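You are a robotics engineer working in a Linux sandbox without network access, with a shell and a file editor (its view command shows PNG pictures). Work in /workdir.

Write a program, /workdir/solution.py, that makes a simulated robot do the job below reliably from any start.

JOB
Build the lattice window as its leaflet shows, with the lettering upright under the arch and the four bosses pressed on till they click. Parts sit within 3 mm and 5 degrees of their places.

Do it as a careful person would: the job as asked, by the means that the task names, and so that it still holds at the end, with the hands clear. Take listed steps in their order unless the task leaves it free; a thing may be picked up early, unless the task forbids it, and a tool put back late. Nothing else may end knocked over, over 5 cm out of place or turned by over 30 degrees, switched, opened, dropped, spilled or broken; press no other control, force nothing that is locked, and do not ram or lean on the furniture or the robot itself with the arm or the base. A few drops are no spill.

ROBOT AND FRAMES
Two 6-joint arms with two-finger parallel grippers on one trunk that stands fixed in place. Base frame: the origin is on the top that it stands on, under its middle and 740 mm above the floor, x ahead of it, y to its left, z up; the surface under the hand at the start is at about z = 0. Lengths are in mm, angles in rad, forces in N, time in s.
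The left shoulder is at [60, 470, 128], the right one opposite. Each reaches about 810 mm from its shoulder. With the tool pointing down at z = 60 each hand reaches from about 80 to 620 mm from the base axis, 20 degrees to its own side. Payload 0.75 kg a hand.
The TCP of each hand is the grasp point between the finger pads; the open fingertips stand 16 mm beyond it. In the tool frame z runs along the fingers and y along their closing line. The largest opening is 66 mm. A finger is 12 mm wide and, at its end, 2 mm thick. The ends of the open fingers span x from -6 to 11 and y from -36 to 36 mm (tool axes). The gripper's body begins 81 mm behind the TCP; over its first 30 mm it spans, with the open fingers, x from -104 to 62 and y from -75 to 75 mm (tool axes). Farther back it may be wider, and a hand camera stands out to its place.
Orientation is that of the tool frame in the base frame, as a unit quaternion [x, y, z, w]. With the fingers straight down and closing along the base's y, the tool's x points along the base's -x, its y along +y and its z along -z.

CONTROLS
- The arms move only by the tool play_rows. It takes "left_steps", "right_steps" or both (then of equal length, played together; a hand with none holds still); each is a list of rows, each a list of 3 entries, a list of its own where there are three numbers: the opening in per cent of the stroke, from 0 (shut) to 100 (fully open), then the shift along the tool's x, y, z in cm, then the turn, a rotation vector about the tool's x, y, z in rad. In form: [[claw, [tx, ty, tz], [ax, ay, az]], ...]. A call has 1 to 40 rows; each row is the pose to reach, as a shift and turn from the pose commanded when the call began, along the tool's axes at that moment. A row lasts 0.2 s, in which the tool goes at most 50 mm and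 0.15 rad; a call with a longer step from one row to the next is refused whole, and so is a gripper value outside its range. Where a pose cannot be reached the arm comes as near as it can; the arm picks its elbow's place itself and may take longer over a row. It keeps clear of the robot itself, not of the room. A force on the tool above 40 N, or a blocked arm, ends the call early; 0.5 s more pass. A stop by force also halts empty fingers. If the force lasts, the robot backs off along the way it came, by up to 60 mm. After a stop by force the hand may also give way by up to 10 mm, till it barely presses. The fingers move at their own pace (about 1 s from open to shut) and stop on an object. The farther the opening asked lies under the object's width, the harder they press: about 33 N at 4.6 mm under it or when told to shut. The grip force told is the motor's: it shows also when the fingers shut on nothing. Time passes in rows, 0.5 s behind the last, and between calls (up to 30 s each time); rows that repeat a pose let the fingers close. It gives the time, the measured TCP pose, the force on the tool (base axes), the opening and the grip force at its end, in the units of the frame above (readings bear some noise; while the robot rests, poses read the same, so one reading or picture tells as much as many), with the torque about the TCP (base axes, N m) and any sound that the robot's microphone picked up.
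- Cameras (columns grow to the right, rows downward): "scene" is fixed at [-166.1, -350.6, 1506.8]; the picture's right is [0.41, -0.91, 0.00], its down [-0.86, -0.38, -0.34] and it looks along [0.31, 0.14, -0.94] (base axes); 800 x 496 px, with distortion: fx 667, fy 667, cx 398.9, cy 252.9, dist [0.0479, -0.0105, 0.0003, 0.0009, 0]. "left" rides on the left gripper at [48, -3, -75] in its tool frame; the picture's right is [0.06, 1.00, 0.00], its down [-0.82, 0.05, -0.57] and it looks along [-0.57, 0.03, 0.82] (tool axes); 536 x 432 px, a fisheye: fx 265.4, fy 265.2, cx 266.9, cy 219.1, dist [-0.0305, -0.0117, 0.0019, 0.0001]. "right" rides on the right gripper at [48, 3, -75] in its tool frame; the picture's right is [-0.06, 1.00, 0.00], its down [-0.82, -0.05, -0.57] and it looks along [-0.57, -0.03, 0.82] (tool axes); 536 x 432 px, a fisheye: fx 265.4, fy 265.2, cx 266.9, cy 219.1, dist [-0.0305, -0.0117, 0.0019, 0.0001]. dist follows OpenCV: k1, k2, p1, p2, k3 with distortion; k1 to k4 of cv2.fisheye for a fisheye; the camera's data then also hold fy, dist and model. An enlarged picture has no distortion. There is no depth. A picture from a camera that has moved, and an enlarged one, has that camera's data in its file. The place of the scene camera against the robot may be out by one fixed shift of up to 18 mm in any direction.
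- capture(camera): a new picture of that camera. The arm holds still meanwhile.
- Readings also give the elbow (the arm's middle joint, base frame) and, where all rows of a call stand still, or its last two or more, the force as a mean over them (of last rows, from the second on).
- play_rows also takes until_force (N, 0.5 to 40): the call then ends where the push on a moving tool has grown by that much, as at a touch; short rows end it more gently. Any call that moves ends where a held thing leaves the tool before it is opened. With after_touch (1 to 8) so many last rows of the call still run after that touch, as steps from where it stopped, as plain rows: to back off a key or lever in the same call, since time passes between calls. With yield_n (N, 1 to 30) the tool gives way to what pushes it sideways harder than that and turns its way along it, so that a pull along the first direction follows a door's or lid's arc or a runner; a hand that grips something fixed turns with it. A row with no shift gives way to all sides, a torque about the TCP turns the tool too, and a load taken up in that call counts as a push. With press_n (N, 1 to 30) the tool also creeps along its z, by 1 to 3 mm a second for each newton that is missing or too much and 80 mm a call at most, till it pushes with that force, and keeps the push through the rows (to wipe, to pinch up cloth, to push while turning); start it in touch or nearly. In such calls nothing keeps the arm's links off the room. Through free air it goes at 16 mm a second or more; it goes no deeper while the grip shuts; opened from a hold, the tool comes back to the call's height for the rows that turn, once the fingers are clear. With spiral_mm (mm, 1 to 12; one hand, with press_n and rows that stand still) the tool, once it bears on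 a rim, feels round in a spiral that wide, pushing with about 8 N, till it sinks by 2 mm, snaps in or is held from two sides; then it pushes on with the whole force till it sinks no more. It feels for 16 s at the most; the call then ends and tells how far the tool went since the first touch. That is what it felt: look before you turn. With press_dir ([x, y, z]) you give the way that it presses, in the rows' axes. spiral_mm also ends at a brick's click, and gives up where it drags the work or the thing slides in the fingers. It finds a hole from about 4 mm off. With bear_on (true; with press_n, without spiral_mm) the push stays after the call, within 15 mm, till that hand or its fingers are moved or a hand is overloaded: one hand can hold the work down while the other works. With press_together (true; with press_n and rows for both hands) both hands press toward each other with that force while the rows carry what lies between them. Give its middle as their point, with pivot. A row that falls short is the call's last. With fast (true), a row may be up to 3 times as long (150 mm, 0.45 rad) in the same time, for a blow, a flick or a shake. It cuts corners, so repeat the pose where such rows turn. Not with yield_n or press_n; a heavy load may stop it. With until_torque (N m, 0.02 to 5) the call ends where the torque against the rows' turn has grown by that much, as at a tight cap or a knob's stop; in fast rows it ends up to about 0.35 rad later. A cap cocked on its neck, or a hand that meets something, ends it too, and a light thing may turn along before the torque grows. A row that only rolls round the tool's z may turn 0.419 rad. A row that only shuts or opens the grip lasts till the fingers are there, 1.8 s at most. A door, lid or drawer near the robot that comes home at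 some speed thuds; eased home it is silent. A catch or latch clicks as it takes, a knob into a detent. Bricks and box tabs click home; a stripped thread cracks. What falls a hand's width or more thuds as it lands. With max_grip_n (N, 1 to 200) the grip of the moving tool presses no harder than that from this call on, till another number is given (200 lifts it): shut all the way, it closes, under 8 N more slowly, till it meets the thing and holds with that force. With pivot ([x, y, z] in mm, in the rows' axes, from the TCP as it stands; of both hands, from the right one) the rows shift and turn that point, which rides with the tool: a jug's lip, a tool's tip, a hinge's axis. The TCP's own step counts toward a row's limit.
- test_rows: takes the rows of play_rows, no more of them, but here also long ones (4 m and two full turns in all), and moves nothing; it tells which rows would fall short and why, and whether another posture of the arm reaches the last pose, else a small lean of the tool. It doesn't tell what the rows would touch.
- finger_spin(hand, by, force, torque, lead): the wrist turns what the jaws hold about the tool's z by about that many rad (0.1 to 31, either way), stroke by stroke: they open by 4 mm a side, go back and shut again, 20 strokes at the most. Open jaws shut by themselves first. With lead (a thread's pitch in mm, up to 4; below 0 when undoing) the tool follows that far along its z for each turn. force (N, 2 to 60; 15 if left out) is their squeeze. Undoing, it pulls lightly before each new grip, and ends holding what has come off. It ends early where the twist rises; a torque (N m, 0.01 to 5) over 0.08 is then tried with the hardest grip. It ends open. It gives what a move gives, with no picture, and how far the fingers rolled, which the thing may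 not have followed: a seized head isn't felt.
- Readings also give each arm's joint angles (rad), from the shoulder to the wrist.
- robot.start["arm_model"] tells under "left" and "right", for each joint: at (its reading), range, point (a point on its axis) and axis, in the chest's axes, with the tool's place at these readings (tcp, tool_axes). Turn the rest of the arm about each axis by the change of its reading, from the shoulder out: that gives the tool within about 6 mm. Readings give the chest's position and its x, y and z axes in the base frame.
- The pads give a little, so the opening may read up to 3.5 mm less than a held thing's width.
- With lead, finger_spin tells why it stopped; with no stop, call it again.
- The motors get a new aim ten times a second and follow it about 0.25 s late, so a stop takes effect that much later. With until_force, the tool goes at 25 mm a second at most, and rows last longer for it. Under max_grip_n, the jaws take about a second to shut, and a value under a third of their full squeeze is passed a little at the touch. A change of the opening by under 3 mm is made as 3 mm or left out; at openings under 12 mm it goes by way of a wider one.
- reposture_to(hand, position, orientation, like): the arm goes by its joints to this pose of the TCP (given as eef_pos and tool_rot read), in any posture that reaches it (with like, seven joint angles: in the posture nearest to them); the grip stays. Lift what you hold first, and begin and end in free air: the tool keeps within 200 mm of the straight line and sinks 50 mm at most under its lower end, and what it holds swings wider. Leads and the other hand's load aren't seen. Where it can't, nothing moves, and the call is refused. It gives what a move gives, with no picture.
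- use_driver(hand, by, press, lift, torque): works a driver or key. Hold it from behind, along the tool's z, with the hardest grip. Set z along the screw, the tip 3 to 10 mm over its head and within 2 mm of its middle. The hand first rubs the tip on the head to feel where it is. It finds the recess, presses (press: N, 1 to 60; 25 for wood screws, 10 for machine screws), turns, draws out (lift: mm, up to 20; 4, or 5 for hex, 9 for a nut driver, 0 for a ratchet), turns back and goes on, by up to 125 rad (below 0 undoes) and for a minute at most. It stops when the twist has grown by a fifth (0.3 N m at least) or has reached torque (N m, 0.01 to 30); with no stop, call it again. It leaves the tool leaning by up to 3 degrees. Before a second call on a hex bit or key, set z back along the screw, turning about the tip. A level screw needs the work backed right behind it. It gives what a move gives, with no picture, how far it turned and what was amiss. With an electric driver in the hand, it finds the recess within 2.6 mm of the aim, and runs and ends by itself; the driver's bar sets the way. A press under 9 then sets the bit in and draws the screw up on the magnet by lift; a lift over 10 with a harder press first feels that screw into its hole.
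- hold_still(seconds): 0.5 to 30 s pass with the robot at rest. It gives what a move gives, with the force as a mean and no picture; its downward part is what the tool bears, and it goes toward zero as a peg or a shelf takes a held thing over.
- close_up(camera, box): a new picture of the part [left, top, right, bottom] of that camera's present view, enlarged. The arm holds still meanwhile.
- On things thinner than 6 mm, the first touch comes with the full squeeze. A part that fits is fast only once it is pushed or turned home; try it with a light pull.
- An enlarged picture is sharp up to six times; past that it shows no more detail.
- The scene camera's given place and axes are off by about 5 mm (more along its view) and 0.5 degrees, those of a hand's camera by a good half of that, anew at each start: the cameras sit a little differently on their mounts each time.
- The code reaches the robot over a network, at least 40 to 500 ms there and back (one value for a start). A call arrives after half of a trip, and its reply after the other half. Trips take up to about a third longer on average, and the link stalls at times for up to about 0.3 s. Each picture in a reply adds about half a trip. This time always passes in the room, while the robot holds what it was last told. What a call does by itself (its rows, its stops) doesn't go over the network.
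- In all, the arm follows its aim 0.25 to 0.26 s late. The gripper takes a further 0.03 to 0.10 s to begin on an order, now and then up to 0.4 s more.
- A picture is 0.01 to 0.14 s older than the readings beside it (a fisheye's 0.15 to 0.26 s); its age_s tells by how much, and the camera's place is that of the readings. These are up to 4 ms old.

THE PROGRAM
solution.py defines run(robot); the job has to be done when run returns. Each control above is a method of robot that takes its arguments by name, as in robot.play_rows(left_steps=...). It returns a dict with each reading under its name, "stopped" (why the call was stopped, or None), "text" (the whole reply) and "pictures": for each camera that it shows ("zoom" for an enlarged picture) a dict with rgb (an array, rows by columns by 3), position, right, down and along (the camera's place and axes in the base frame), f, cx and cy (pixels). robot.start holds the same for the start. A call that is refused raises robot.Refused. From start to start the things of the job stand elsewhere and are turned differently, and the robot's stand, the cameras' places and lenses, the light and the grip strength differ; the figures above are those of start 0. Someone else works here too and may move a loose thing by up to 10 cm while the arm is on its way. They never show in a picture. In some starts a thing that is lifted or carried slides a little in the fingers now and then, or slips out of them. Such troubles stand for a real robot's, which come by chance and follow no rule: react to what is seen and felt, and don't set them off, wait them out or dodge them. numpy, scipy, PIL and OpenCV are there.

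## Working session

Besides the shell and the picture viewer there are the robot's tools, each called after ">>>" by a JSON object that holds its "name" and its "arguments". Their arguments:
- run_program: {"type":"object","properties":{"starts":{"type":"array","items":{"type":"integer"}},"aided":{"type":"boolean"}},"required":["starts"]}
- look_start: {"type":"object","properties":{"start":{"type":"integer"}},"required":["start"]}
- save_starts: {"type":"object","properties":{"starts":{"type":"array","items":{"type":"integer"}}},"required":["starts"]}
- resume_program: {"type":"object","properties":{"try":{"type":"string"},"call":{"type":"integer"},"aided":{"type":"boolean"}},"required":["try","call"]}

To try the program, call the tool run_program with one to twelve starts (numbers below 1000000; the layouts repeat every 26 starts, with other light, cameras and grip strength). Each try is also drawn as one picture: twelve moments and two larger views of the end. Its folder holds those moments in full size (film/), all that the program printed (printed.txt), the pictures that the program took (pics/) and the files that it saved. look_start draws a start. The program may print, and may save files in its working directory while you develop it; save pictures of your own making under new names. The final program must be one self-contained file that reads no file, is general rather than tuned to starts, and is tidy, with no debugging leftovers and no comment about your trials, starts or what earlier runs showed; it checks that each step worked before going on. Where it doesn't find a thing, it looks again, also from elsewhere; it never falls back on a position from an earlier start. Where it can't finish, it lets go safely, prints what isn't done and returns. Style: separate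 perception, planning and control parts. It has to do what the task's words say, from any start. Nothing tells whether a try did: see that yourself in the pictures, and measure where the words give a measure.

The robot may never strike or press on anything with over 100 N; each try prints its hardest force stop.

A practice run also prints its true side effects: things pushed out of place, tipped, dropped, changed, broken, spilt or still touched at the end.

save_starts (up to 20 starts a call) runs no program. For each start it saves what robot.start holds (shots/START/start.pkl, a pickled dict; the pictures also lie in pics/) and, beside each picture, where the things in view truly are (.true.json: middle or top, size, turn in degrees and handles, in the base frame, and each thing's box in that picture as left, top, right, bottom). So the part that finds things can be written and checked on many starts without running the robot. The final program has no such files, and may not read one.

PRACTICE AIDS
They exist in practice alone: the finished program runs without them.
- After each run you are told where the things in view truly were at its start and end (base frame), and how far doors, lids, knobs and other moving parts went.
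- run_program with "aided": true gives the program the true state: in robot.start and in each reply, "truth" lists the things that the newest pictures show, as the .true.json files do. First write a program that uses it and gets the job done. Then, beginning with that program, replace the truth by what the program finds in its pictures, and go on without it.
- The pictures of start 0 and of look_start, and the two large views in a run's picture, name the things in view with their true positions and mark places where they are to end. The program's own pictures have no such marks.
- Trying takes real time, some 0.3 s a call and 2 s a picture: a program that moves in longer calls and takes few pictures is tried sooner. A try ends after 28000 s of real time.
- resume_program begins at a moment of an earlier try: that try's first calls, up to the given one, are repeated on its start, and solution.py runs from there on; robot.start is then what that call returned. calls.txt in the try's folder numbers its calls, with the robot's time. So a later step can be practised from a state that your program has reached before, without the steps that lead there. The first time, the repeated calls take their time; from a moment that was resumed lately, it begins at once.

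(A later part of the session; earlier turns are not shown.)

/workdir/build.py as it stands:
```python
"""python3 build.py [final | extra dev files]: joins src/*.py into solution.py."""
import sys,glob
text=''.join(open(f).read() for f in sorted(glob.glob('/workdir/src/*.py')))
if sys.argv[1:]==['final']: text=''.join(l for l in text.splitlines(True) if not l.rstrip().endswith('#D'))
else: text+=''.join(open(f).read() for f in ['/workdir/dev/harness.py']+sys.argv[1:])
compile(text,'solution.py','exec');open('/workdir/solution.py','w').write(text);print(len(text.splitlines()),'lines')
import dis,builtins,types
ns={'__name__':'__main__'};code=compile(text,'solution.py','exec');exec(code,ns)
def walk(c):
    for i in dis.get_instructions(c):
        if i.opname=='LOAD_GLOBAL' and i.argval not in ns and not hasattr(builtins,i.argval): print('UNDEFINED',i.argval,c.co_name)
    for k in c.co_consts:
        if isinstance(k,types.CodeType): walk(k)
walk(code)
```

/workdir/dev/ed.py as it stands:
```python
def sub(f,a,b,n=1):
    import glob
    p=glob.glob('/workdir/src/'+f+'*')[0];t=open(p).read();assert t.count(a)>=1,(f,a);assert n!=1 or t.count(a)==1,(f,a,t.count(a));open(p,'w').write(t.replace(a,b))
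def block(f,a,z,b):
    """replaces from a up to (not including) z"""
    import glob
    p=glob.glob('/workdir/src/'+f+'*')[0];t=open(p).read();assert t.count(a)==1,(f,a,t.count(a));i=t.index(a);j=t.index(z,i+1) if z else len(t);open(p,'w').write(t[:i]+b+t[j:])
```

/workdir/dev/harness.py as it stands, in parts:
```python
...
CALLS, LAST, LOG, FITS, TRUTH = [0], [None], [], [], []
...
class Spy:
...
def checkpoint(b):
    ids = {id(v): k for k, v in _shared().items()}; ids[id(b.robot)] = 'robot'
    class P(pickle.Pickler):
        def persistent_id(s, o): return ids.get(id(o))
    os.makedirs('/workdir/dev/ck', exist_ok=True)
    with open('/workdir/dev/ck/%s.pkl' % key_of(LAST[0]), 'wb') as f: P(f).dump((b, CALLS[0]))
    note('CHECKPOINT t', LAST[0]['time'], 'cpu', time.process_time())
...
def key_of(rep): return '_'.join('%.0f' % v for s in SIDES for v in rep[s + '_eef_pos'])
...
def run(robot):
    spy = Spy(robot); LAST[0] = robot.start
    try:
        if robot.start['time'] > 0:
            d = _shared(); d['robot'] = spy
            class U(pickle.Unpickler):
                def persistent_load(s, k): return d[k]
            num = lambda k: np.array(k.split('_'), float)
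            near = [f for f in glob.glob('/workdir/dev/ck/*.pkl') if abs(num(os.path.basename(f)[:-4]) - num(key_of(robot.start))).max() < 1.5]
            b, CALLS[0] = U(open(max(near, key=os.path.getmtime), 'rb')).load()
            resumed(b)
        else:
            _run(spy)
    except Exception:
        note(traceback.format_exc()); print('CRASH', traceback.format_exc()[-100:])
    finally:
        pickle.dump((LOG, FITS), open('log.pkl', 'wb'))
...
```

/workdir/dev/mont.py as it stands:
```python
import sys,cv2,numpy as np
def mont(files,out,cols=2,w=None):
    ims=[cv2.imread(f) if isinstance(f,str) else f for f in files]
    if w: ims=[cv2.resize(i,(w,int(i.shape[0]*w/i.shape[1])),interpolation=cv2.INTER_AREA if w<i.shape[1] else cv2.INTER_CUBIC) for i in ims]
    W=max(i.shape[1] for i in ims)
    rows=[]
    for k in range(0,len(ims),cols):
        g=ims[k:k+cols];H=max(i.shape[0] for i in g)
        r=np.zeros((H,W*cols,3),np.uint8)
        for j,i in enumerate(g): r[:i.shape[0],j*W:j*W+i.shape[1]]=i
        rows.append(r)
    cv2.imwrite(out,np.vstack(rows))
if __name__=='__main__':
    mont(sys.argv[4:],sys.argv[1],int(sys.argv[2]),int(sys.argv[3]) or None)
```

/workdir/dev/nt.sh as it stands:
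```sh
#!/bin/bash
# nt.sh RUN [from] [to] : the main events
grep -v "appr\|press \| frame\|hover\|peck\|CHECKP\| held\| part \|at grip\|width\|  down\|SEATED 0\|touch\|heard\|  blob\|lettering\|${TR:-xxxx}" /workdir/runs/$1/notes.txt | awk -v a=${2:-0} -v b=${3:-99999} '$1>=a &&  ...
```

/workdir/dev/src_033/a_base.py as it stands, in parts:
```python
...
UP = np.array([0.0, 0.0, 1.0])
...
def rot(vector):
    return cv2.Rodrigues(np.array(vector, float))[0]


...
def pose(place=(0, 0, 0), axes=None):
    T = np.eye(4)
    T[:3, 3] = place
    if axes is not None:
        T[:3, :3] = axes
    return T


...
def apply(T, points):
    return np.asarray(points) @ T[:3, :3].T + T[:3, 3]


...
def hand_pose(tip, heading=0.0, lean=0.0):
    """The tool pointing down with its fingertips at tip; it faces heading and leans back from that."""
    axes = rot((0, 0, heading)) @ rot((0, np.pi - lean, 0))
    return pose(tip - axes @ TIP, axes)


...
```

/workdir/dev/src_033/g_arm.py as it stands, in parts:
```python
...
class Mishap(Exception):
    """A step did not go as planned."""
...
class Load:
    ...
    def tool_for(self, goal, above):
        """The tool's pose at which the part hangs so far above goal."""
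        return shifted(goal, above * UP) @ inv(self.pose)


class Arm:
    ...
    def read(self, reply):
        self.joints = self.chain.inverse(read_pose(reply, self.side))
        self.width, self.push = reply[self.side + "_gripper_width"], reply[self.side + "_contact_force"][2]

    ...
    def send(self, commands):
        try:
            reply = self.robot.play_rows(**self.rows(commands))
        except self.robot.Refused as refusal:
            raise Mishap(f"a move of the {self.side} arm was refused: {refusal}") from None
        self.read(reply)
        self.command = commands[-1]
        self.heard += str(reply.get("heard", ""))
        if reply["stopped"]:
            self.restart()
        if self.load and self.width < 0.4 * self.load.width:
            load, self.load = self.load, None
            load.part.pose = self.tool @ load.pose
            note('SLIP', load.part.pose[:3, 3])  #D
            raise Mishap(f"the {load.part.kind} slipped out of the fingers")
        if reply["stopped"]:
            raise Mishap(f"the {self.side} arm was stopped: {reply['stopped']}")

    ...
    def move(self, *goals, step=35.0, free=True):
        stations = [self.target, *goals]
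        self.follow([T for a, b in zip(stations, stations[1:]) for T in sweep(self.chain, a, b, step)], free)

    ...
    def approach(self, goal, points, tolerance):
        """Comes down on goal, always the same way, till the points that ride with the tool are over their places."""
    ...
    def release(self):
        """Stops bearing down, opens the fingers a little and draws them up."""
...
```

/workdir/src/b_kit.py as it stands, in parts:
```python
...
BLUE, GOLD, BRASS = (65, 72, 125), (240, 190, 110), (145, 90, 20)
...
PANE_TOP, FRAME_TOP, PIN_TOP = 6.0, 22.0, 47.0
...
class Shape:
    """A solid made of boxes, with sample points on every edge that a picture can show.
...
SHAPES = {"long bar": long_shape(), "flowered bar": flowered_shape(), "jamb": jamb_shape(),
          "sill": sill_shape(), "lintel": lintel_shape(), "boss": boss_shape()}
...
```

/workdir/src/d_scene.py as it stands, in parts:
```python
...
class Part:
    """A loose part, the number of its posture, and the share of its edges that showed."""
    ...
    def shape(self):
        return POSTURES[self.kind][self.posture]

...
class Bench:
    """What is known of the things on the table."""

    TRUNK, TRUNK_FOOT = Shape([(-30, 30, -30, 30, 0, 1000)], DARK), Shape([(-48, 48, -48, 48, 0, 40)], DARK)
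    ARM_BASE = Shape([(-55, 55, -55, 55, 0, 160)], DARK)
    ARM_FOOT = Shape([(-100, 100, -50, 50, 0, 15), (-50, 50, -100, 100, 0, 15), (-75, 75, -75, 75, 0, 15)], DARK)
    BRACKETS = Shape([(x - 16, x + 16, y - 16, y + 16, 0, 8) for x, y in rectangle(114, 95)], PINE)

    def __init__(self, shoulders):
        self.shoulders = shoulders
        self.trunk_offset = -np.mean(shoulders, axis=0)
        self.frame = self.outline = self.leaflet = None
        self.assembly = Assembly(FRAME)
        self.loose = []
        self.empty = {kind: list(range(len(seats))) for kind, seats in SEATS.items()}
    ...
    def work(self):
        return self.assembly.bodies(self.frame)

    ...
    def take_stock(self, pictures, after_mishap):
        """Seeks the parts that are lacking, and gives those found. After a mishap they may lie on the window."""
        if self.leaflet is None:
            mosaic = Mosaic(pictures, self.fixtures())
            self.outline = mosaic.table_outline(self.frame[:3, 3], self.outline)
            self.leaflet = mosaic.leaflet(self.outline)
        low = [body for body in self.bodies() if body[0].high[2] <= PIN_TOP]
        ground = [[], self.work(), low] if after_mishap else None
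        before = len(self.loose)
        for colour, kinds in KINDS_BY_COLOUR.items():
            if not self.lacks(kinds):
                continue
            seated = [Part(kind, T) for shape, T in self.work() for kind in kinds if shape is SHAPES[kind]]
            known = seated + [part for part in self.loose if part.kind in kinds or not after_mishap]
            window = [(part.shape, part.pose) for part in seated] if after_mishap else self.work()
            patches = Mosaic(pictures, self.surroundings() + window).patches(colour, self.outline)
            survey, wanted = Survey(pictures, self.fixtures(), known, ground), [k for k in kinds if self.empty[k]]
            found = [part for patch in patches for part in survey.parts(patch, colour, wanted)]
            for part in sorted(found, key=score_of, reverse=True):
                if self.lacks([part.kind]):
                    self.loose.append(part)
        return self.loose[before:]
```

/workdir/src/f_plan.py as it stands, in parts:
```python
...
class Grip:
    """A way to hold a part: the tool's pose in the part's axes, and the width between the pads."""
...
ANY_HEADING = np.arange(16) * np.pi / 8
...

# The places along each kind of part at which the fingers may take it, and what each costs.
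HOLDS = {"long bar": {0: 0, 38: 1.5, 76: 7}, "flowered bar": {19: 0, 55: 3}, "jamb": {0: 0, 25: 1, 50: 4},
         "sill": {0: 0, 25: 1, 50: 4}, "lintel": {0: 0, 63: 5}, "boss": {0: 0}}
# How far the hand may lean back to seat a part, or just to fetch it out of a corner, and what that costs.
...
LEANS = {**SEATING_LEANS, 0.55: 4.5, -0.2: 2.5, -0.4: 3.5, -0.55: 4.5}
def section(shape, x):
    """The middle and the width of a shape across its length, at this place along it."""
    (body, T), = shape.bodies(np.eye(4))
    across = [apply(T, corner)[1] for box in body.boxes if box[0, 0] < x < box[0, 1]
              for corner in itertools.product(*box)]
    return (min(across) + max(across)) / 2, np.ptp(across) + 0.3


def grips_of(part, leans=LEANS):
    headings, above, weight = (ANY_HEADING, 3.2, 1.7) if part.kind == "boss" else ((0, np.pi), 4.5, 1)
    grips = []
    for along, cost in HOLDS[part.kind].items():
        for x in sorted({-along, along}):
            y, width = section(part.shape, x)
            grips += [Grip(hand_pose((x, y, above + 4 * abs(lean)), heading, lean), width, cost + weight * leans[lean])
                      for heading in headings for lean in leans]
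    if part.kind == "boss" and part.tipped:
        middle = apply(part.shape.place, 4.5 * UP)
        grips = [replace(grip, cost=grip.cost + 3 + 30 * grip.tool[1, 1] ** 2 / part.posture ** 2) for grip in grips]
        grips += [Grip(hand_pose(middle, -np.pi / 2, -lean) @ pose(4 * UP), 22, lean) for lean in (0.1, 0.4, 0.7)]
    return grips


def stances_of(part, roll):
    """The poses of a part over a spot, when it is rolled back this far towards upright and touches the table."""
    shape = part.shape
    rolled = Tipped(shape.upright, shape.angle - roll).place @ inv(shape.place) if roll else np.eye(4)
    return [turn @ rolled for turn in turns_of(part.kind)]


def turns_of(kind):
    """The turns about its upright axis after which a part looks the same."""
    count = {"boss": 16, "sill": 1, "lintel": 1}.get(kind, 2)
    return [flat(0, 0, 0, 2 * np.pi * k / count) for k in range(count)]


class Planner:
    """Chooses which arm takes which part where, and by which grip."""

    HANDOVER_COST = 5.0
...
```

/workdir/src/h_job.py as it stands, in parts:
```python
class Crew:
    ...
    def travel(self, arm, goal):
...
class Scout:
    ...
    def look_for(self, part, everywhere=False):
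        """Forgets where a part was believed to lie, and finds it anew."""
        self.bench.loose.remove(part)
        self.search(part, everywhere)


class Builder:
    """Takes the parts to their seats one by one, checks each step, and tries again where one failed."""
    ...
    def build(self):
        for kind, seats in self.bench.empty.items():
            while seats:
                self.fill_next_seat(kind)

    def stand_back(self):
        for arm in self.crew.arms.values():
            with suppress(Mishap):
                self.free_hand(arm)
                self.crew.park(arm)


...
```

```bash
cd /workdir && dev/nt.sh 037_start66 | cut -c1-130 | awk '!(/TRUE|FOUND/ && ++n%4>0 && n%4<3)'
```

```text
712 MOVE boss left 8.94 sNone from [495.8 64.4] to [456.3 236.4] grip 0.00 0.40
715 MISHAP made to fail
731   TRUE corner boss [495.0, 58.0, 8.0] 28.00 tilt 180
731   FOUND [('boss', 3, 0.87, [495.0, 65.0, 0.0], 132)]
732 MOVE boss left 8.88 sNone from [495.4 64.9] to [456.3 236.4] grip 0.00 0.40
735 MISHAP made to fail
751   TRUE corner boss [495.0, 58.0, 8.0] 28.00 tilt 180
751   FOUND [('boss', 3, 0.9, [496.0, 65.0, 0.0], 131)]
752 MOVE boss left 9.16 sNone from [495.7 64.8] to [456.3 236.4] grip 0.00 0.20
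779   TRUE corner boss [455.0, 229.0, 8.0] 100.00 tilt 180
779   FOUND [('boss', 3, 0.86, [456.0, 236.0, 0.0], 171)]
780 MOVE boss left 1.20 sNone from [455.7 235.8] to [422.9 263. ] grip -0.00 0.70
812   TRUE corner boss [426.0, 260.0, 11.0] -45.00 tilt 90
812   FOUND [('boss', 1, 0.7, [426.0, 267.0, 0.0], -44)]
813 MOVE boss left 0.45 sNone from [426.1 266.9] to [391.7 297.5] grip -0.00 0.10
843   TRUE corner boss [401.0, 294.0, 8.0] -1.00 tilt 0
843   FOUND [('boss', 0, 0.75, [401.0, 301.0, 0.0], 45)]
844 MOVE boss left 0.14 s1 from [401. 301.3] to [404.7 109.8] grip 0.00 0.00
```

```bash
cd /workdir && for r in runs/019* runs/025* runs/027* runs/028* runs/029* runs/033*; do grep -h -A1 SLIP $r/notes.txt 2>/dev/null | paste - - - | awk -v r=${r#runs/} '{$1=$1; print r, $0}' | sed 's/MISHAP the//; s/slipped out of the fingers//; s/--//'; done; ls -d runs/019* runs/025* runs/027* runs/028* runs/029* runs/033* | wc -l; echo; grep -h -A3 "DROP boss" runs/021*/notes.txt runs/030*/notes.txt | grep "SLIP\|TRUE" | paste - - | cut -c1-120
```

```text
019_start33 122 SLIP [209.7 334. 68.2] 122  flowered bar  
019_start33 392 SLIP [ 385.4 -333.7 65.6] 392  long bar  
019_start33 563 SLIP [ 419.7 -334.3 64.8] 563  long bar 
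019_start36 326 SLIP [ 337.1 -190.8 22.7] 326  flowered bar  
019_start36 511 SLIP [ 343.8 -372.9 23. ] 511  jamb  
019_start36 832 SLIP [ 359.3 -119.3 64.8] 832  boss 
027_start38 98 SLIP [100.4 69.1 60.7] 98  long bar  
027_start38 466 SLIP [ 237.1 -264.3 25.7] 466  flowered bar 
027_start46 327 SLIP [ 85.5 -100.4 64.4] 327  flowered bar  
027_start46 496 SLIP [ 555. -445.3 62.8] 496  jamb 
027_start47 373 SLIP [226.7 175. 21.2] 373  long bar  
027_start47 447 SLIP [171.5 257.2 20.9] 447  long bar 
028_start47 622 SLIP [ 405. -246.8 22. ] 622  boss  
028_start47 678 SLIP [135.1 9.3 65. ] 678  lintel 
033_start64 618 SLIP [ 447.7 -282.9 66.9] 618  boss 
033_start66 648 SLIP [406.1 106.8 82.1] 648  boss 
033_start71 498 SLIP [156.6 14.5 67.4] 498  jamb  
033_start71 651 SLIP [ 510.5 -439.2 62.8] 651  boss  
033_start71 676 SLIP [ 508.7 -438.9 20.3] 676  boss 
033_start74 532 SLIP [ 72.8 180.7 64.7] 532  sill 
033_start75 84 SLIP [341. 289.9 65.3] 84  long bar  
033_start75 267 SLIP [ 427.8 -225.6 12.5] 267  flowered bar 
52

2077 SLIP [ 470. -545.4 66.4]	2084   TRUE long lattice bar [321.0, -99.0, 14.0] -90.00 tilt 0
2161 SLIP [ 459.1 -158. 13.3]	2171   TRUE long lattice bar [321.0, -99.0, 14.0] -90.00 tilt 0
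1077 SLIP [404.2 8.1 73.4]	1085   TRUE long lattice bar [358.0, 99.0, 14.0] 90.00 tilt 0
1104 SLIP [404.5 7.7 73.8]	1112   TRUE long lattice bar [358.0, 99.0, 14.0] 90.00 tilt 0
1187 SLIP [468.6 95.2 54.4]	1198   TRUE long lattice bar [358.0, 99.0, 14.0] 90.00 tilt 0
1292 SLIP [190.5 156. 73.7]	1299   TRUE long lattice bar [358.0, 99.0, 14.0] 90.00 tilt 0
927 SLIP [482.2 -82.6 59. ]	938   TRUE corner boss [469.0, -76.0, 8.0] -7.00 tilt 0
993 SLIP [ 510.4 -440.5 63.1]	1003   TRUE corner boss [497.0, -434.0, 8.0] 81.00 tilt 0
1022 SLIP [ 393.5 -447.9 67.6]	1032   TRUE corner boss [431.0, -439.0, 8.0] 78.00 tilt 0
1051 SLIP [ 336.1 -288. 73.6]	1126   TRUE corner boss [328.0, -283.0, 8.0] 76.00 tilt 0
745 SLIP [ 411.9 -250.7 61.1]	755   TRUE corner boss [398.0, -252.0, 8.0] -6.00 tilt 0
809 SLIP [ 383. -418.8 71. ]	819   TRUE corner boss [377.0, -419.0, 8.0] -160.00 tilt 0
908 SLIP [ 441. -114.8 69.4]	918   TRUE corner boss [440.0, -168.0, 8.0] 71.00 tilt 0
899 SLIP [ 309.8 -140.1 77.5]	909   TRUE corner boss [370.0, -160.0, 8.0] -99.00 tilt 0
927 SLIP [ 277.9 -128.3 76.1]	937   TRUE corner boss [325.0, -134.0, 8.0] -73.00 tilt 0
1056 SLIP [447.1 89. 68.9]	1066   TRUE corner boss [453.0, 79.0, 8.0] 117.00 tilt 0
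1166 SLIP [233.6 217.8 80.1]	1176   TRUE corner boss [288.0, 230.0, 8.0] -137.00 tilt 153
709 SLIP [ 391.2 -163.9 45.4]	719   TRUE corner boss [386.0, -170.0, 8.0] 64.00 tilt 0
798 SLIP [ 396.9 -321.6 73.4]	808   TRUE corner boss [457.0, -353.0, 8.0] -108.00 tilt 0
973 SLIP [ 284.3 -143.8 61.8]	983   TRUE corner boss [282.0, -149.0, 8.0] -88.00 tilt 0
1031 SLIP [190.7 6.5 60.1]	1046   TRUE corner boss [185.0, 1.0, 8.0] -90.00 tilt 0
```

```bash
cd /workdir && cat > dev/r5.py <<'EOF'

# deliberate drop of the held boss over the lattice (development only)
_ins = Builder.insert; SPOTS = [(2, 20, 30)]
def ins(s, arm, move):
    if SPOTS:
        x, y, z = SPOTS.pop()
        goal = pose(apply(s.bench.frame, (x, y, z)), move.goal[:3, :3])
        s.crew.travel(arm, arm.load.tool_for(goal, 0)); arm.approach(arm.load.tool_for(goal, 0), arm.load.points, 1)
        load = arm.load; load.part.pose = arm.tool @ load.pose; arm.release()
        raise Mishap('dropped on purpose')
    return _ins(s, arm, move)
Builder.insert = ins
EOF
python3 build.py dev/r5.py
```

```text
2325 lines
```

>>> {"name": "resume_program", "arguments": {"try": "033_start66", "call": 635, "aided": true}}

```text
start 66: the program ran to its end; ended at 1936 s after 368 calls; force stops 2, the hardest at 47 N; side effects: none; picture: runs/038_start66/film.png
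truly, at the start (base frame, mm): long lattice bar middle [68.0, 298.0, 8.0], turned 53.0 degrees; long lattice bar middle [257.0, 332.0, 8.0], turned -75.0 degrees; long lattice bar middle [142.0, 13.0, 8.0], turned -72.0 degrees; flowered lattice bar middle [255.0, -182.0, 8.0], turned -170.0 degrees; flowered lattice bar middle [278.0, -253.0, 8.0], turned -4.0 degrees; flowered lattice bar middle [532.0, -292.0, 8.0], turned 13.0 degrees; flowered lattice bar middle [570.0, -403.0, 8.0], turned -152.0 degrees; window jamb middle [201.0, -335.0, 8.0], turned 19.0 degrees; window jamb middle [299.0, -414.0, 8.0], turned 2.0 degrees; window sill middle [341.0, 371.0, 8.0], turned 95.0 degrees; arched lintel middle [446.0, 379.0, 8.0], turned -98.0 degrees; corner boss middle [479.0, 12.0, 8.0], turned 57.0 degrees; corner boss middle [465.0, -143.0, 8.0], turned 49.0 degrees; corner boss middle [97.0, -174.0, 8.0], turned 156.0 degrees; corner boss middle [439.0, -221.0, 8.0], turned -89.0 degrees; window frame middle [320.0, 0.0, 24.0], turned -90.0 degrees
truly, at the end (base frame, mm): long lattice bar middle [359.0, 0.0, 14.0], turned -90.0 degrees; long lattice bar middle [283.0, 0.0, 14.0], turned -90.0 degrees; long lattice bar middle [321.0, 0.0, 14.0], turned -90.0 degrees; flowered lattice bar middle [321.0, -19.0, 14.0], turned -180.0 degrees; flowered lattice bar middle [321.0, -57.0, 14.0], turned 0.0 degrees; flowered lattice bar middle [321.0, 58.0, 14.0], turned 0.0 degrees; flowered lattice bar middle [321.0, 20.0, 14.0], turned -180.0 degrees; window jamb middle [321.0, 103.0, 30.0], turned 180.0 degrees; window jamb middle [321.0, -103.0, 30.0], turned 0.0 degrees; window sill middle [237.0, 0.0, 30.0], turned -90.0 degrees; arched lintel middle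 [418.0, 0.0, 30.0], turned -90.0 degrees; corner boss middle [380.0, -1.0, 14.0], turned 165.0 degrees; corner boss middle [237.0, 103.0, 47.0], turned 89.0 degrees; corner boss middle [405.0, -103.0, 47.0], turned 112.0 degrees; corner boss middle [237.0, -103.0, 47.0], turned -46.0 degrees
Trying again, since the boss slipped out of the fingers.
Trying again, since the fingers do not get down beside the boss.
Trying again, since the left arm was stopped: stopped in row 5 (left hand): the force on the tool passed its limit at 45 N (the readings are from after the stop); the commanded pose is now the measured one.
Trying again, since the fingers do not get down beside the boss.
Trying again, since the fingers do not get down beside the boss.
Trying again, since the fingers do not get down beside the boss.
Trying again, since the boss is not where it was.
Trying again, since the right arm was stopped: stopped in row 9 (right hand): the force on the tool passed its limit at 47 N (the readings are from after the stop); the commanded pose is now the measured one.
CRASH Mishap(f"too many tries with a {kind} failed")
<run_path>.Mishap: too many tries with a boss failed
```

```bash
cd /workdir && dev/nt.sh 038_start66 | cut -c1-130 | head -40
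```

```text
636 MOVE boss left 2.88 s1 from [481.3 19.1] to [404.7 109.8] grip 0.00 0.28
652 SLIP [348. 3.9 68.5]
652 MISHAP the boss slipped out of the fingers
662   TRUE corner boss [379.0, -1.0, 14.0] 165.00 tilt 153
662   FOUND [('boss', 2, 0.78, [381.0, 4.0, 0.0], 9)]
668   TRUE corner boss [379.0, -1.0, 14.0] 165.00 tilt 153
668   FOUND [('boss', 2, 0.7, [378.0, 5.0, 0.0], -24)]
669 MOVE boss left 67.92 sNone from [378.2 5.3] to [320.4 193.3] grip 0.00 0.28
676 MISHAP the fingers do not get down beside the boss
686   TRUE corner boss [379.0, -1.0, 14.0] 165.00 tilt 153
686   FOUND [('boss', 2, 0.83, [380.0, 4.0, 0.0], 1)]
692   TRUE corner boss [379.0, -1.0, 14.0] 165.00 tilt 153
692   FOUND [('boss', 2, 0.86, [380.0, 8.0, 7.0], 30)]
693 MOVE boss left 62.91 sNone from [379.7 7.9] to [351.3 226. ] grip 0.00 0.55
709    TEXT stopped in row 5 (left hand): the force on the tool passed its limit at 45 N (the readings are from after the stop); t
709 MISHAP the left arm was stopped: stopped in row 5 (left hand): the force on the tool passed its limit at 45 N (the readings ar
783   TRUE corner boss [380.0, -1.0, 14.0] 165.00 tilt 153
783   FOUND [('boss', 2, 0.84, [384.0, 5.0, 0.0], 11)]
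791   TRUE corner boss [380.0, -1.0, 14.0] 165.00 tilt 153
791   FOUND [('boss', 3, 0.84, [381.0, 8.0, 4.0], 94)]
792 MOVE boss left 39.57 sNone from [380.7 7.9] to [320.4 193.3] grip 0.00 0.00
802 MISHAP the fingers do not get down beside the boss
812   TRUE corner boss [380.0, -1.0, 14.0] 165.00 tilt 153
812   FOUND [('boss', 2, 0.87, [382.0, 8.0, 7.0], 53)]
818   TRUE corner boss [380.0, -1.0, 14.0] 165.00 tilt 153
818   FOUND [('boss', 3, 0.72, [380.0, 8.0, 5.0], 90)]
819 MOVE boss left 42.62 sNone from [379.9 7.8] to [320.4 193.3] grip 0.00 0.15
831 MISHAP the fingers do not get down beside the boss
841   TRUE corner boss [380.0, -1.0, 14.0] 165.00 tilt 153
841   FOUND [('boss', 2, 0.8, [381.0, 4.0, 0.0], 1)]
847   TRUE corner boss [380.0, -1.0, 14.0] 165.00 tilt 153
847   FOUND [('boss', 2, 0.76, [379.0, 5.0, 0.0], -16)]
848 MOVE boss left 64.28 sNone from [379.2 4.5] to [320.4 193.3] grip 0.00 0.28
856 MISHAP the fingers do not get down beside the boss
930   TRUE corner boss [380.0, -1.0, 14.0] 165.00 tilt 153
930   FOUND [('boss', 2, 0.82, [383.0, 5.0, 0.0], 30)]
938   TRUE corner boss [380.0, -1.0, 14.0] 165.00 tilt 153
938   FOUND [('boss', 2, 0.79, [381.0, 7.0, 0.0], -48)]
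939 MOVE boss right 63.25 sNone from [380.6 6.9] to [ 313. -186.5] grip 0.00 0.28
942 MISHAP the boss is not where it was
```

```bash
cd /workdir && cat > dev/p1.py <<'EOF'
exec(open('/workdir/dev/ed.py').read())
block('f_plan', "def grips_of(part", "def stances_of", '''def grips_of(part, leans=LEANS):
    holds = holds_round(part) if part.kind == "boss" else holds_along(part)
    weight = 1.7 if part.kind == "boss" else 1
    grips = [Grip(hand_pose(tip + 4 * abs(lean) * UP, heading, lean), width, cost + weight * leans[lean])
             for tip, heading, width, cost in holds for lean in leans]
    if part.kind == "boss" and part.tipped:
        middle = apply(part.shape.place, 4.5 * UP)
        grips += [Grip(hand_pose(middle, -np.pi / 2, -lean) @ pose(4 * UP), 22, lean) for lean in (0.1, 0.4, 0.7)]
    return grips


def holds_along(part):
    """Yields the place of the fingertips, the hand's heading, the width and the cost of each hold on a wooden part."""
    for along, cost in HOLDS[part.kind].items():
        for x, heading in itertools.product(sorted({-along, along}), (0, np.pi)):
            y, width = section(part.shape, x)
            yield (x, y, 4.5), heading, width, cost


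def holds_round(boss):
    """The same for a boss. One that has fallen into the lattice can only be had by what is uppermost."""
    outline = apply(boss.shape.place, SHAPES["boss"].points)
    for above, heading in itertools.product((3.2, 10.5, 16) if boss.perched else (3.2,), ANY_HEADING):
        caught = outline[outline[:, 2] > above] @ rot(heading * UP)
        if len(caught):
            x, y, _ = rot(heading * UP) @ (caught.min(0) + caught.max(0)) / 2
            slant = np.cos(heading) * boss.shape.place[1, 2]
            yield (x, y, above), heading, np.ptp(caught[:, 1]) + 0.3, (above - 3.2) / 2 + 3 * boss.tipped + 20 * slant ** 2


''')
sub('f_plan', ''' "lintel": {0: 0, 63: 5}, "boss": {0: 0}}''', ''' "lintel": {0: 0, 63: 5}}''')
sub('f_plan', "# The places along each kind of part at", "# The places along each wooden part at")
sub('d_scene', "ground = [[], self.work(), low]", "ground = [[(self.PANE, self.frame)], self.work(), low]")
sub('d_scene', """    BRACKETS = Shape(""", """    PANE = Shape([(-89, 89, -70, 70, 0, PANE_TOP)], BLUE)
    BRACKETS = Shape(""")
EOF
python3 dev/p1.py; cd dev; cat > t18.py <<'EOF'
from load import *
for k in range(4):
    p=Part('boss',pose(6*UP),k,.8)
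    print(k,[(np.round(t,1).tolist(),round(h,1),round(w,1),round(c,1)) for t,h,w,c in holds_round(p) if h<1.6 and round(h/np.pi*8)%4==0])
EOF
python3 t18.py | sed 's/np.float64//g'; python3 sv.py 038_start66 662 668 686 692 818 847 q; cd ..; python3 build.py
```

```text
0 [([0.0, -0.0, 3.2], (0.0), (22.2), (0.0)), ([-0.0, -0.0, 3.2], (1.6), (22.2), (0.0)), ([-0.0, 0.0, 10.5], (0.0), (14.2), (3.6)), ([-0.0, 0.0, 10.5], (1.6), (14.2), (3.6))]
1 [([0.0, 0.8, 3.2], (0.0), (14.6), (23.0)), ([0.0, 0.8, 3.2], (1.6), (22.2), (3.0)), ([0.0, 0.8, 10.5], (0.0), (14.6), (26.6)), ([0.0, 0.8, 10.5], (1.6), (22.2), (6.6)), ([0.0, 0.8, 16.0], (0.0), (14.4), (29.4)), ([0.0, 0.8, 16.0], (1.6), (18.5), (9.4))]
2 [([0.0, 1.5, 3.2], (0.0), (23.8), (7.0)), ([0.0, 1.5, 3.2], (1.6), (22.2), (3.0)), ([0.0, 1.5, 10.5], (0.0), (23.8), (10.6)), ([0.0, 1.5, 10.5], (1.6), (22.2), (6.6)), ([0.0, -2.0, 16.0], (0.0), (8.8), (13.4)), ([-0.0, -2.0, 16.0], (1.6), (21.8), (9.4))]
3 [([0.0, 0.0, 3.2], (0.0), (22.2), (3.0)), ([0.0, 0.0, 3.2], (1.6), (22.2), (3.0)), ([0.0, 0.0, 10.5], (0.0), (22.2), (6.6)), ([0.0, 0.0, 10.5], (1.6), (22.2), (6.6))]
662 1s [('boss', 2, 0.82, [380, 8, 8], 3)] TRUE [([379.0, -1.0, 14.0], 165.0, 153)]
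668 1s [('boss', 2, 0.78, [379, 8, 6], -35)] TRUE [([379.0, -1.0, 14.0], 165.0, 153)]
686 1s [('boss', 2, 0.85, [380, 7, 7], 2)] TRUE [([379.0, -1.0, 14.0], 165.0, 153)]
692 1s [('boss', 2, 0.91, [379, 8, 6], -37)] TRUE [([379.0, -1.0, 14.0], 165.0, 153)]
818 1s [('boss', 2, 0.8, [380, 8, 6], -39)] TRUE [([380.0, -1.0, 14.0], 165.0, 153)]
847 1s [('boss', 2, 0.85, [380, 8, 6], -38)] TRUE [([380.0, -1.0, 14.0], 165.0, 153)]
2329 lines
```

```bash
cd /workdir && cat > dev/p1.py <<'EOF'
exec(open('/workdir/dev/ed.py').read())
block('f_plan', "        if len(caught):", "def stances_of", '''        if len(caught) and (width := np.ptp(caught[:, 1]) + 0.3) > 13:
            x, y, _ = rot(heading * UP) @ (caught.min(0) + caught.max(0)) / 2
            slant = np.cos(heading) * boss.shape.place[1, 2]
            yield (x, y, above), heading, width, (above - 3.2) / 2 + 3 * boss.tipped + 20 * slant ** 2


''')
EOF
python3 dev/p1.py; cat > dev/r6.py <<'EOF'

def resumed(b):
    try:
        b.scout.look_for(b.bench.loose[-1]); b.PATIENCE = 4; b.build()
    finally: b.stand_back()
EOF
python3 build.py dev/r6.py
```

```text
2334 lines
```

>>> {"name": "resume_program", "arguments": {"try": "038_start66", "call": 669, "aided": true}}

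```text
start 66: the program ran to its end; ended at 1248 s after 0 calls; force stops 0; side effects: none; picture: runs/039_start66/film.png
truly, at the start (base frame, mm): long lattice bar middle [68.0, 298.0, 8.0], turned 53.0 degrees; long lattice bar middle [257.0, 332.0, 8.0], turned -75.0 degrees; long lattice bar middle [142.0, 13.0, 8.0], turned -72.0 degrees; flowered lattice bar middle [255.0, -182.0, 8.0], turned -170.0 degrees; flowered lattice bar middle [278.0, -253.0, 8.0], turned -4.0 degrees; flowered lattice bar middle [532.0, -292.0, 8.0], turned 13.0 degrees; flowered lattice bar middle [570.0, -403.0, 8.0], turned -152.0 degrees; window jamb middle [201.0, -335.0, 8.0], turned 19.0 degrees; window jamb middle [299.0, -414.0, 8.0], turned 2.0 degrees; window sill middle [341.0, 371.0, 8.0], turned 95.0 degrees; arched lintel middle [446.0, 379.0, 8.0], turned -98.0 degrees; corner boss middle [479.0, 12.0, 8.0], turned 57.0 degrees; corner boss middle [465.0, -143.0, 8.0], turned 49.0 degrees; corner boss middle [97.0, -174.0, 8.0], turned 156.0 degrees; corner boss middle [439.0, -221.0, 8.0], turned -89.0 degrees; window frame middle [320.0, 0.0, 24.0], turned -90.0 degrees
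truly, at the end (base frame, mm): long lattice bar middle [358.0, 0.0, 14.0], turned -90.0 degrees; long lattice bar middle [282.0, 0.0, 14.0], turned -90.0 degrees; long lattice bar middle [320.0, 0.0, 14.0], turned -90.0 degrees; flowered lattice bar middle [320.0, -19.0, 14.0], turned -180.0 degrees; flowered lattice bar middle [321.0, -57.0, 14.0], turned 0.0 degrees; flowered lattice bar middle [320.0, 58.0, 14.0], turned 0.0 degrees; flowered lattice bar middle [320.0, 19.0, 14.0], turned -179.0 degrees; window jamb middle [319.0, 103.0, 30.0], turned -179.0 degrees; window jamb middle [320.0, -103.0, 30.0], turned 1.0 degrees; window sill middle [236.0, -1.0, 30.0], turned -90.0 degrees; arched lintel middle [416.0, 2.0, 30.0], turned -90.0 degrees; corner boss middle [337.0, 1.0, 14.0], turned 68.0 degrees; corner boss middle [235.0, 103.0, 47.0], turned 89.0 degrees; corner boss middle [405.0, -102.0, 47.0], turned 113.0 degrees; corner boss middle [237.0, -103.0, 47.0], turned -46.0 degrees; window frame middle [320.0, 0.0, 24.0], turned -90.0 degrees
CRASH                        ~~~^^^^^^^^^^^^^^^^^^^^^^^^^^^^
ValueError: max() iterable argument is empty
```

```bash
cd /workdir && grep -v "blob\|CHECKP" runs/039_start66/notes.txt | cut -c1-120 | head -60
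```

```text
0 Traceback (most recent call last):
  File "solution.py", line 2315, in run
    b, CALLS[0] = U(open(max(near, key=os.path.getmtime), 'rb')).load()
                         ~~~^^^^^^^^^^^^^^^^^^^^^^^^^^^^
ValueError: max() iterable argument is empty
```

```bash
cd /workdir && grep -n "hold_still" runs/038_start66/calls.txt | tail -10 | cut -c1-100; grep CHECKP runs/038_start66/notes.txt | head -3; tail -2 runs/039_start66/calls.txt | cut -c1-200; ls -t dev/ck | head -12
```

```text
593:593 1102.0 s hold_still
635:635 1183.2 s hold_still
636:636 1184.4 s hold_still
669:669 1248.0 s hold_still
693:693 1291.7 s hold_still
792:792 1493.9 s hold_still
819:819 1544.1 s hold_still
848:848 1599.2 s hold_still
939:939 1782.2 s hold_still
960:960 1833.9 s hold_still
636 CHECKPOINT t 1184.40 cpu 1.00
669 CHECKPOINT t 1248.00 cpu 3.96
693 CHECKPOINT t 1291.70 cpu 7.04
668 1245.6 s capture
669 1248.2 s hold_still
356_23_115_320_-474_223.pkl
358_24_116_322_-475_225.pkl
358_24_112_321_-477_224.pkl
361_26_120_322_-477_224.pkl
360_25_114_322_-477_224.pkl
358_24_116_317_-476_229.pkl
359_24_116_317_-476_229.pkl
234_96_86_317_-476_229.pkl
401_294_117_317_-476_229.pkl
427_259_116_317_-476_229.pkl
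457_228_117_317_-476_229.pkl
447_100_113_317_-476_229.pkl
```

```bash
cd /workdir && python3 - <<'EOF'
t=open('dev/harness.py').read()
a=t.index("            near = [f for f in glob"); b=t.index("            resumed(b)")
t=t[:a]+"""            near = [f for f in glob.glob('/workdir/dev/ck/*.pkl') if abs(num(os.path.basename(f)[:-4].split('@')[0]) - num(key_of(robot.start))).max() < (12 if AT else 1.5)]
            for f in sorted(near, key=os.path.getmtime)[::-1]:
                b, CALLS[0] = U(open(f, 'rb')).load()
                if not AT or CALLS[0] == AT: break
"""+t[b:]
t=t.replace("""open('/workdir/dev/ck/%s.pkl' % key_of(LAST[0]), 'wb')""","""open('/workdir/dev/ck/%s@%d.pkl' % (key_of(LAST[0]), CALLS[0]), 'wb')""")
t+="AT = 0\n"
open('dev/harness.py','w').write(t)
EOF
echo "AT = 669" >> dev/r6.py; python3 build.py dev/r6.py
```

```text
2338 lines
```

>>> {"name": "resume_program", "arguments": {"try": "038_start66", "call": 669, "aided": true}}

```text
start 66: the program ran to its end; ended at 1248 s after 0 calls; force stops 0; side effects: none; picture: runs/040_start66/film.png
truly, at the start (base frame, mm): long lattice bar middle [68.0, 298.0, 8.0], turned 53.0 degrees; long lattice bar middle [257.0, 332.0, 8.0], turned -75.0 degrees; long lattice bar middle [142.0, 13.0, 8.0], turned -72.0 degrees; flowered lattice bar middle [255.0, -182.0, 8.0], turned -170.0 degrees; flowered lattice bar middle [278.0, -253.0, 8.0], turned -4.0 degrees; flowered lattice bar middle [532.0, -292.0, 8.0], turned 13.0 degrees; flowered lattice bar middle [570.0, -403.0, 8.0], turned -152.0 degrees; window jamb middle [201.0, -335.0, 8.0], turned 19.0 degrees; window jamb middle [299.0, -414.0, 8.0], turned 2.0 degrees; window sill middle [341.0, 371.0, 8.0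], turned 95.0 degrees; arched lintel middle [446.0, 379.0, 8.0], turned -98.0 degrees; corner boss middle [479.0, 12.0, 8.0], turned 57.0 degrees; corner boss middle [465.0, -143.0, 8.0], turned 49.0 degrees; corner boss middle [97.0, -174.0, 8.0], turned 156.0 degrees; corner boss middle [439.0, -221.0, 8.0], turned -89.0 degrees; window frame middle [320.0, 0.0, 24.0], turned -90.0 degrees
truly, at the end (base frame, mm): long lattice bar middle [358.0, 0.0, 14.0], turned -90.0 degrees; long lattice bar middle [282.0, 0.0, 14.0], turned -90.0 degrees; long lattice bar middle [320.0, 0.0, 14.0], turned -90.0 degrees; flowered lattice bar middle [320.0, -19.0, 14.0], turned -180.0 degrees; flowered lattice bar middle [321.0, -57.0, 14.0], turned 0.0 degrees; flowered lattice bar middle [320.0, 58.0, 14.0], turned 0.0 degrees; flowered lattice bar middle [320.0, 19.0, 14.0], turned -179.0 degrees; window jamb middle [319.0, 103.0, 30.0], turned -179.0 degrees; window jamb middle [320.0, -103.0, 30.0], turned 1.0 degrees; window sill middle [236.0, -1.0, 30.0], turned -90.0 degrees; arched lintel middle [416.0, 2.0, 30.0], turned -90.0 degrees; corner boss middle [337.0, 1.0, 14.0], turned 68.0 degrees; corner boss middle [235.0, 103.0, 47.0], turned 89.0 degrees; corner boss middle [405.0, -102.0, 47.0], turned 113.0 degrees; corner boss middle [237.0, -103.0, 47.0], turned -46.0 degrees; window frame middle [320.0, 0.0, 24.0], turned -90.0 degrees
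CRASH       ^
UnboundLocalError: cannot access local variable 'b' where it is not associated with a value
```

```bash
cd /workdir && grep -v "blob\|CHECKP\|appr" runs/040_start66/notes.txt | cut -c1-120 | head -50
```

```text
0 Traceback (most recent call last):
  File "solution.py", line 2318, in run
    resumed(b)
            ^
UnboundLocalError: cannot access local variable 'b' where it is not associated with a value
```

```bash
cd /workdir && sed -i 's/SPOTS = .*/SPOTS = [(2, 20, 30), (38, 57, 42), (-70, -19, 45), (-31, 20, 50), (10, -19, 60), (45, 12, 65)][::-1]/' dev/r5.py && echo "AT = 635; Builder.PATIENCE = 14" >> dev/r5.py && python3 build.py dev/r5.py
```

```text
2345 lines
```

>>> {"name": "resume_program", "arguments": {"try": "033_start66", "call": 635, "aided": true}}

```text
start 66: the program ran to its end; ended at 2692 s after 679 calls; force stops 0; side effects: none; picture: runs/041_start66/film.png
truly, at the start (base frame, mm): long lattice bar middle [68.0, 298.0, 8.0], turned 53.0 degrees; long lattice bar middle [257.0, 332.0, 8.0], turned -75.0 degrees; long lattice bar middle [142.0, 13.0, 8.0], turned -72.0 degrees; flowered lattice bar middle [255.0, -182.0, 8.0], turned -170.0 degrees; flowered lattice bar middle [278.0, -253.0, 8.0], turned -4.0 degrees; flowered lattice bar middle [532.0, -292.0, 8.0], turned 13.0 degrees; flowered lattice bar middle [570.0, -403.0, 8.0], turned -152.0 degrees; window jamb middle [201.0, -335.0, 8.0], turned 19.0 degrees; window jamb middle [299.0, -414.0, 8.0], turned 2.0 degrees; window sill middle [341.0, 371.0, 8.0], turned 95.0 degrees; arched lintel middle [446.0, 379.0, 8.0], turned -98.0 degrees; corner boss middle [479.0, 12.0, 8.0], turned 57.0 degrees; corner boss middle [465.0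, -143.0, 8.0], turned 49.0 degrees; corner boss middle [97.0, -174.0, 8.0], turned 156.0 degrees; corner boss middle [439.0, -221.0, 8.0], turned -89.0 degrees; window frame middle [320.0, 0.0, 24.0], turned -90.0 degrees
truly, at the end (base frame, mm): long lattice bar middle [357.0, 0.0, 14.0], turned -90.0 degrees; long lattice bar middle [281.0, 0.0, 14.0], turned -90.0 degrees; long lattice bar middle [319.0, 0.0, 14.0], turned -90.0 degrees; flowered lattice bar middle [319.0, -19.0, 14.0], turned -180.0 degrees; flowered lattice bar middle [319.0, -57.0, 14.0], turned 0.0 degrees; flowered lattice bar middle [319.0, 57.0, 14.0], turned 0.0 degrees; flowered lattice bar middle [319.0, 19.0, 14.0], turned -180.0 degrees; window jamb middle [318.0, 103.0, 30.0], turned -180.0 degrees; window jamb middle [319.0, -103.0, 30.0], turned 0.0 degrees; window sill middle [235.0, -1.0, 30.0], turned -90.0 degrees; arched lintel middle [415.0, 1.0, 30.0], turned -90.0 degrees; corner boss middle [338.0, 2.0, 14.0], turned 75.0 degrees; corner boss middle [235.0, 103.0, 47.0], turned 89.0 degrees; corner boss middle [403.0, -103.0, 47.0], turned 112.0 degrees; corner boss middle [235.0, -103.0, 47.0], turned -46.0 degrees
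Trying again, since the left arm fell short.
Trying again, since dropped on purpose.
Trying again, since the boss is not where it was.
Trying again, since the boss is not where it was.
Trying again, since the fingers missed the boss.
Trying again, since the boss is not where it was.
Trying again, since the fingers do not get down beside the boss.
Trying again, since the boss is not where it was.
Trying again, since the fingers do not get down beside the boss.
Trying again, since the left arm does not reach.
Trying again, since the boss is not where it was.
Trying again, since the boss is not where it was.
Trying again, since the fingers missed the boss.
Trying again, since the boss is not where it was.
CRASH Mishap(f"too many tries with a {kind} failed")
<run_path>.Mishap: too many tries with a boss failed
```

```bash
cd /workdir && grep -v "blob\|CHECKP\|appr" runs/041_start66/notes.txt | awk '!(/TRUE|FOUND/ && ++n%4>0 && n%4<3)' | cut -c1-110 | head -70
```

```text
821 MOVE boss right 5.14 seat None from [ 449.5 -263.2] to [184.5 5.6] grip -0.00 0.00
822 MISHAP the left arm fell short
836   TRUE corner boss [479.0, 12.0, 8.0] 57.00 tilt 0
836   FOUND [('boss', 0, 0.77, [492.0, 7.0, 0.0], 70)]
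837 MOVE boss left 5.11 seat 1 from [492.1 7.2] to [409.6 107. ] grip 0.00 0.40
840   part 0.80 124.00 [ 3.9 8. 0.8 -1.7 2.8 -0. ]
847   part 0.72 116.00 [ 0.6 -0.5 -0.1 -0.7 3. -0. ]
854   part 0.72 116.00 [ 0.2 0.1 0.2 -1.3 1.8 -0. ]
856   at grip [-1.5 0.1 -0.8 -1.6 -5.1 0.4]
857   width 21.50
859   held 0.86 0.86 83.00 [ 2.8 -1.3 0. 1.2 6.7 -0.2]
866 MISHAP dropped on purpose
885 MOVE boss right 3.77 seat None from [320.1 -6.4] to [179.2 15.6] grip 0.00 0.00
887   part 0.35 97.00 [ 9.3 -10.4 2.7 -4.4 0.6 -0. ]
887 MISHAP the boss is not where it was
962   FOUND [('boss', 0, 0.68, [416.0, -114.0, 38.0], 65)]
969   FOUND [('boss', 1, 0.61, [357.0, -15.0, 17.0], 91)]
970 MOVE boss right 5.64 seat None from [357. -14.7] to [ 378.3 -202.8] grip -0.00 0.10
972   part 0.51 118.00 [ 9.9 -6.3 -0.6 -105.1 1.1 -2. ]
976   part 0.39 114.00 [ 2.8 1.8 6.4 -27.1 -0.4 -1. ]
976 MISHAP the boss is not where it was
993 MOVE boss right 0.37 seat None from [352.8 -9.4] to [ 313. -186.5] grip -0.00 0.10
999   width 0.00
999 MISHAP the fingers missed the boss
1010   FOUND [('boss', 0, 0.6, [359.0, -14.0, 21.0], 90)]
1016   FOUND [('boss', 1, 0.67, [431.0, -116.0, 7.0], 77)]
1017 MOVE boss right 6.12 seat None from [ 431.2 -115.6] to [ 469.8 -183.6] grip 0.00 0.15
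1019   part 0.36 101.00 [-15.9 4.9 -0.1 107.6 -1.8 -5.8]
1019 MISHAP the boss is not where it was
1103 MOVE boss left 0.72 seat None from [358.7 -7.4] to [311.7 189.7] grip -0.00 0.40
1107   part 0.71 115.00 [ -2.6 -8.8 4.3 7.5 -0.3 -71.7]
1111   part 0.66 88.00 [ 0.6 0.7 -2.9 -28.8 1.2 -6.9]
1114   at grip [ 0.9 -0.9 -6.1 -10.4 40.3 -5.1]
1114 MISHAP the fingers do not get down beside the boss
1126   FOUND [('boss', 1, 0.62, [360.0, -10.0, 21.0], -109)]
1132   FOUND [('boss', 1, 0.61, [434.0, -115.0, 0.0], -110)]
1133 MOVE boss right 22.51 seat None from [ 434.1 -115.2] to [ 469.8 -183.6] grip -0.00 0.40
1135   part 0.29 130.00 [-3.8 -5.2 0.5 -0.7 0. 32.5]
1135 MISHAP the boss is not where it was
1153 MOVE boss right 17.16 seat None from [350.8 -4.4] to [ 356.9 -172.9] grip -0.00 0.15
1155   part 0.77 71.00 [ 4.4 0.8 0.1 -48.1 13.7 0. ]
1158   part 0.72 91.00 [ 3.1 1. 0.5 -31.8 12.1 -0. ]
1160   part 0.72 94.00 [ 0.3 -0. 0.7 -2.9 4.7 -0. ]
1163   at grip [ -3.2 1.1 -13.1 -22. -12.7 -1.4]
1163 MISHAP the fingers do not get down beside the boss
1238   FOUND [('boss', 0, 0.76, [417.0, -114.0, 37.0], 59)]
1245   FOUND []
1318 MOVE boss left 1.65 seat None from [354.8 -14.5] to [313.8 186.6] grip -0.00 0.10
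1322   part 0.64 115.00 [ -5.8 -4.5 4. -147. -0.7 -70.5]
1325   part 0.59 111.00 [ -2.1 2. 6. -175.5 1.6 4.6]
1325 MISHAP the left arm does not reach
1337   FOUND [('boss', 1, 0.63, [435.0, -116.0, 9.0], 78)]
1343   FOUND [('boss', 1, 0.58, [355.0, -15.0, 22.0], 163)]
1344 MOVE boss left 0.85 seat None from [355.1 -15.2] to [311.7 189.7] grip -0.00 0.40
1347   part 0.45 114.00 [ 1.7 8.8 0.1 55.7 0.2 27.7]
1349   part 0.39 114.00 [ 1.9 -3.2 -0.2 12.2 3.5 8. ]
1349 MISHAP the boss is not where it was
1367 MOVE boss right 0.16 seat None from [352.7 -12.4] to [ 356.9 -172.9] grip -0.00 0.00
1369   part 0.51 123.00 [ 2.3 7.3 4.2 -18.1 2.5 -0. ]
1371   part 0.38 122.00 [ 2.4 2.8 1.1 11.9 -18.1 -0. ]
1371 MISHAP the boss is not where it was
1446   FOUND [('boss', 1, 0.64, [350.0, -9.0, 18.0], -94)]
1453   FOUND [('boss', 0, 0.56, [356.0, -6.0, 21.0], 90)]
1454 MOVE boss right 0.82 seat None from [356. -5.7] to [ 356.9 -172.9] grip -0.00 0.15
1460   width 0.00
1460 MISHAP the fingers missed the boss
1477 MOVE boss right 9.95 seat None from [355.5 -12.1] to [ 313. -186.5] grip 0.00 0.00
1479   part 0.49 112.00 [10. 4.5 -0.6 6.9 -0.2 3. ]
1482   part 0.40 113.00 [-1. 2.5 -1.6 2.4 -1.8 -0.7]
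1482 MISHAP the boss is not where it was
```

```bash
cd /workdir && rm dev/ck/*@*.pkl && sed -i 's/AT = 635/AT = 636/' dev/r5.py && sed -i 's/^            resumed(b)$/            assert not AT or CALLS[0] == AT\n            resumed(b)/' dev/harness.py && python3 build.py dev/r5.py
```

```text
2346 lines
```

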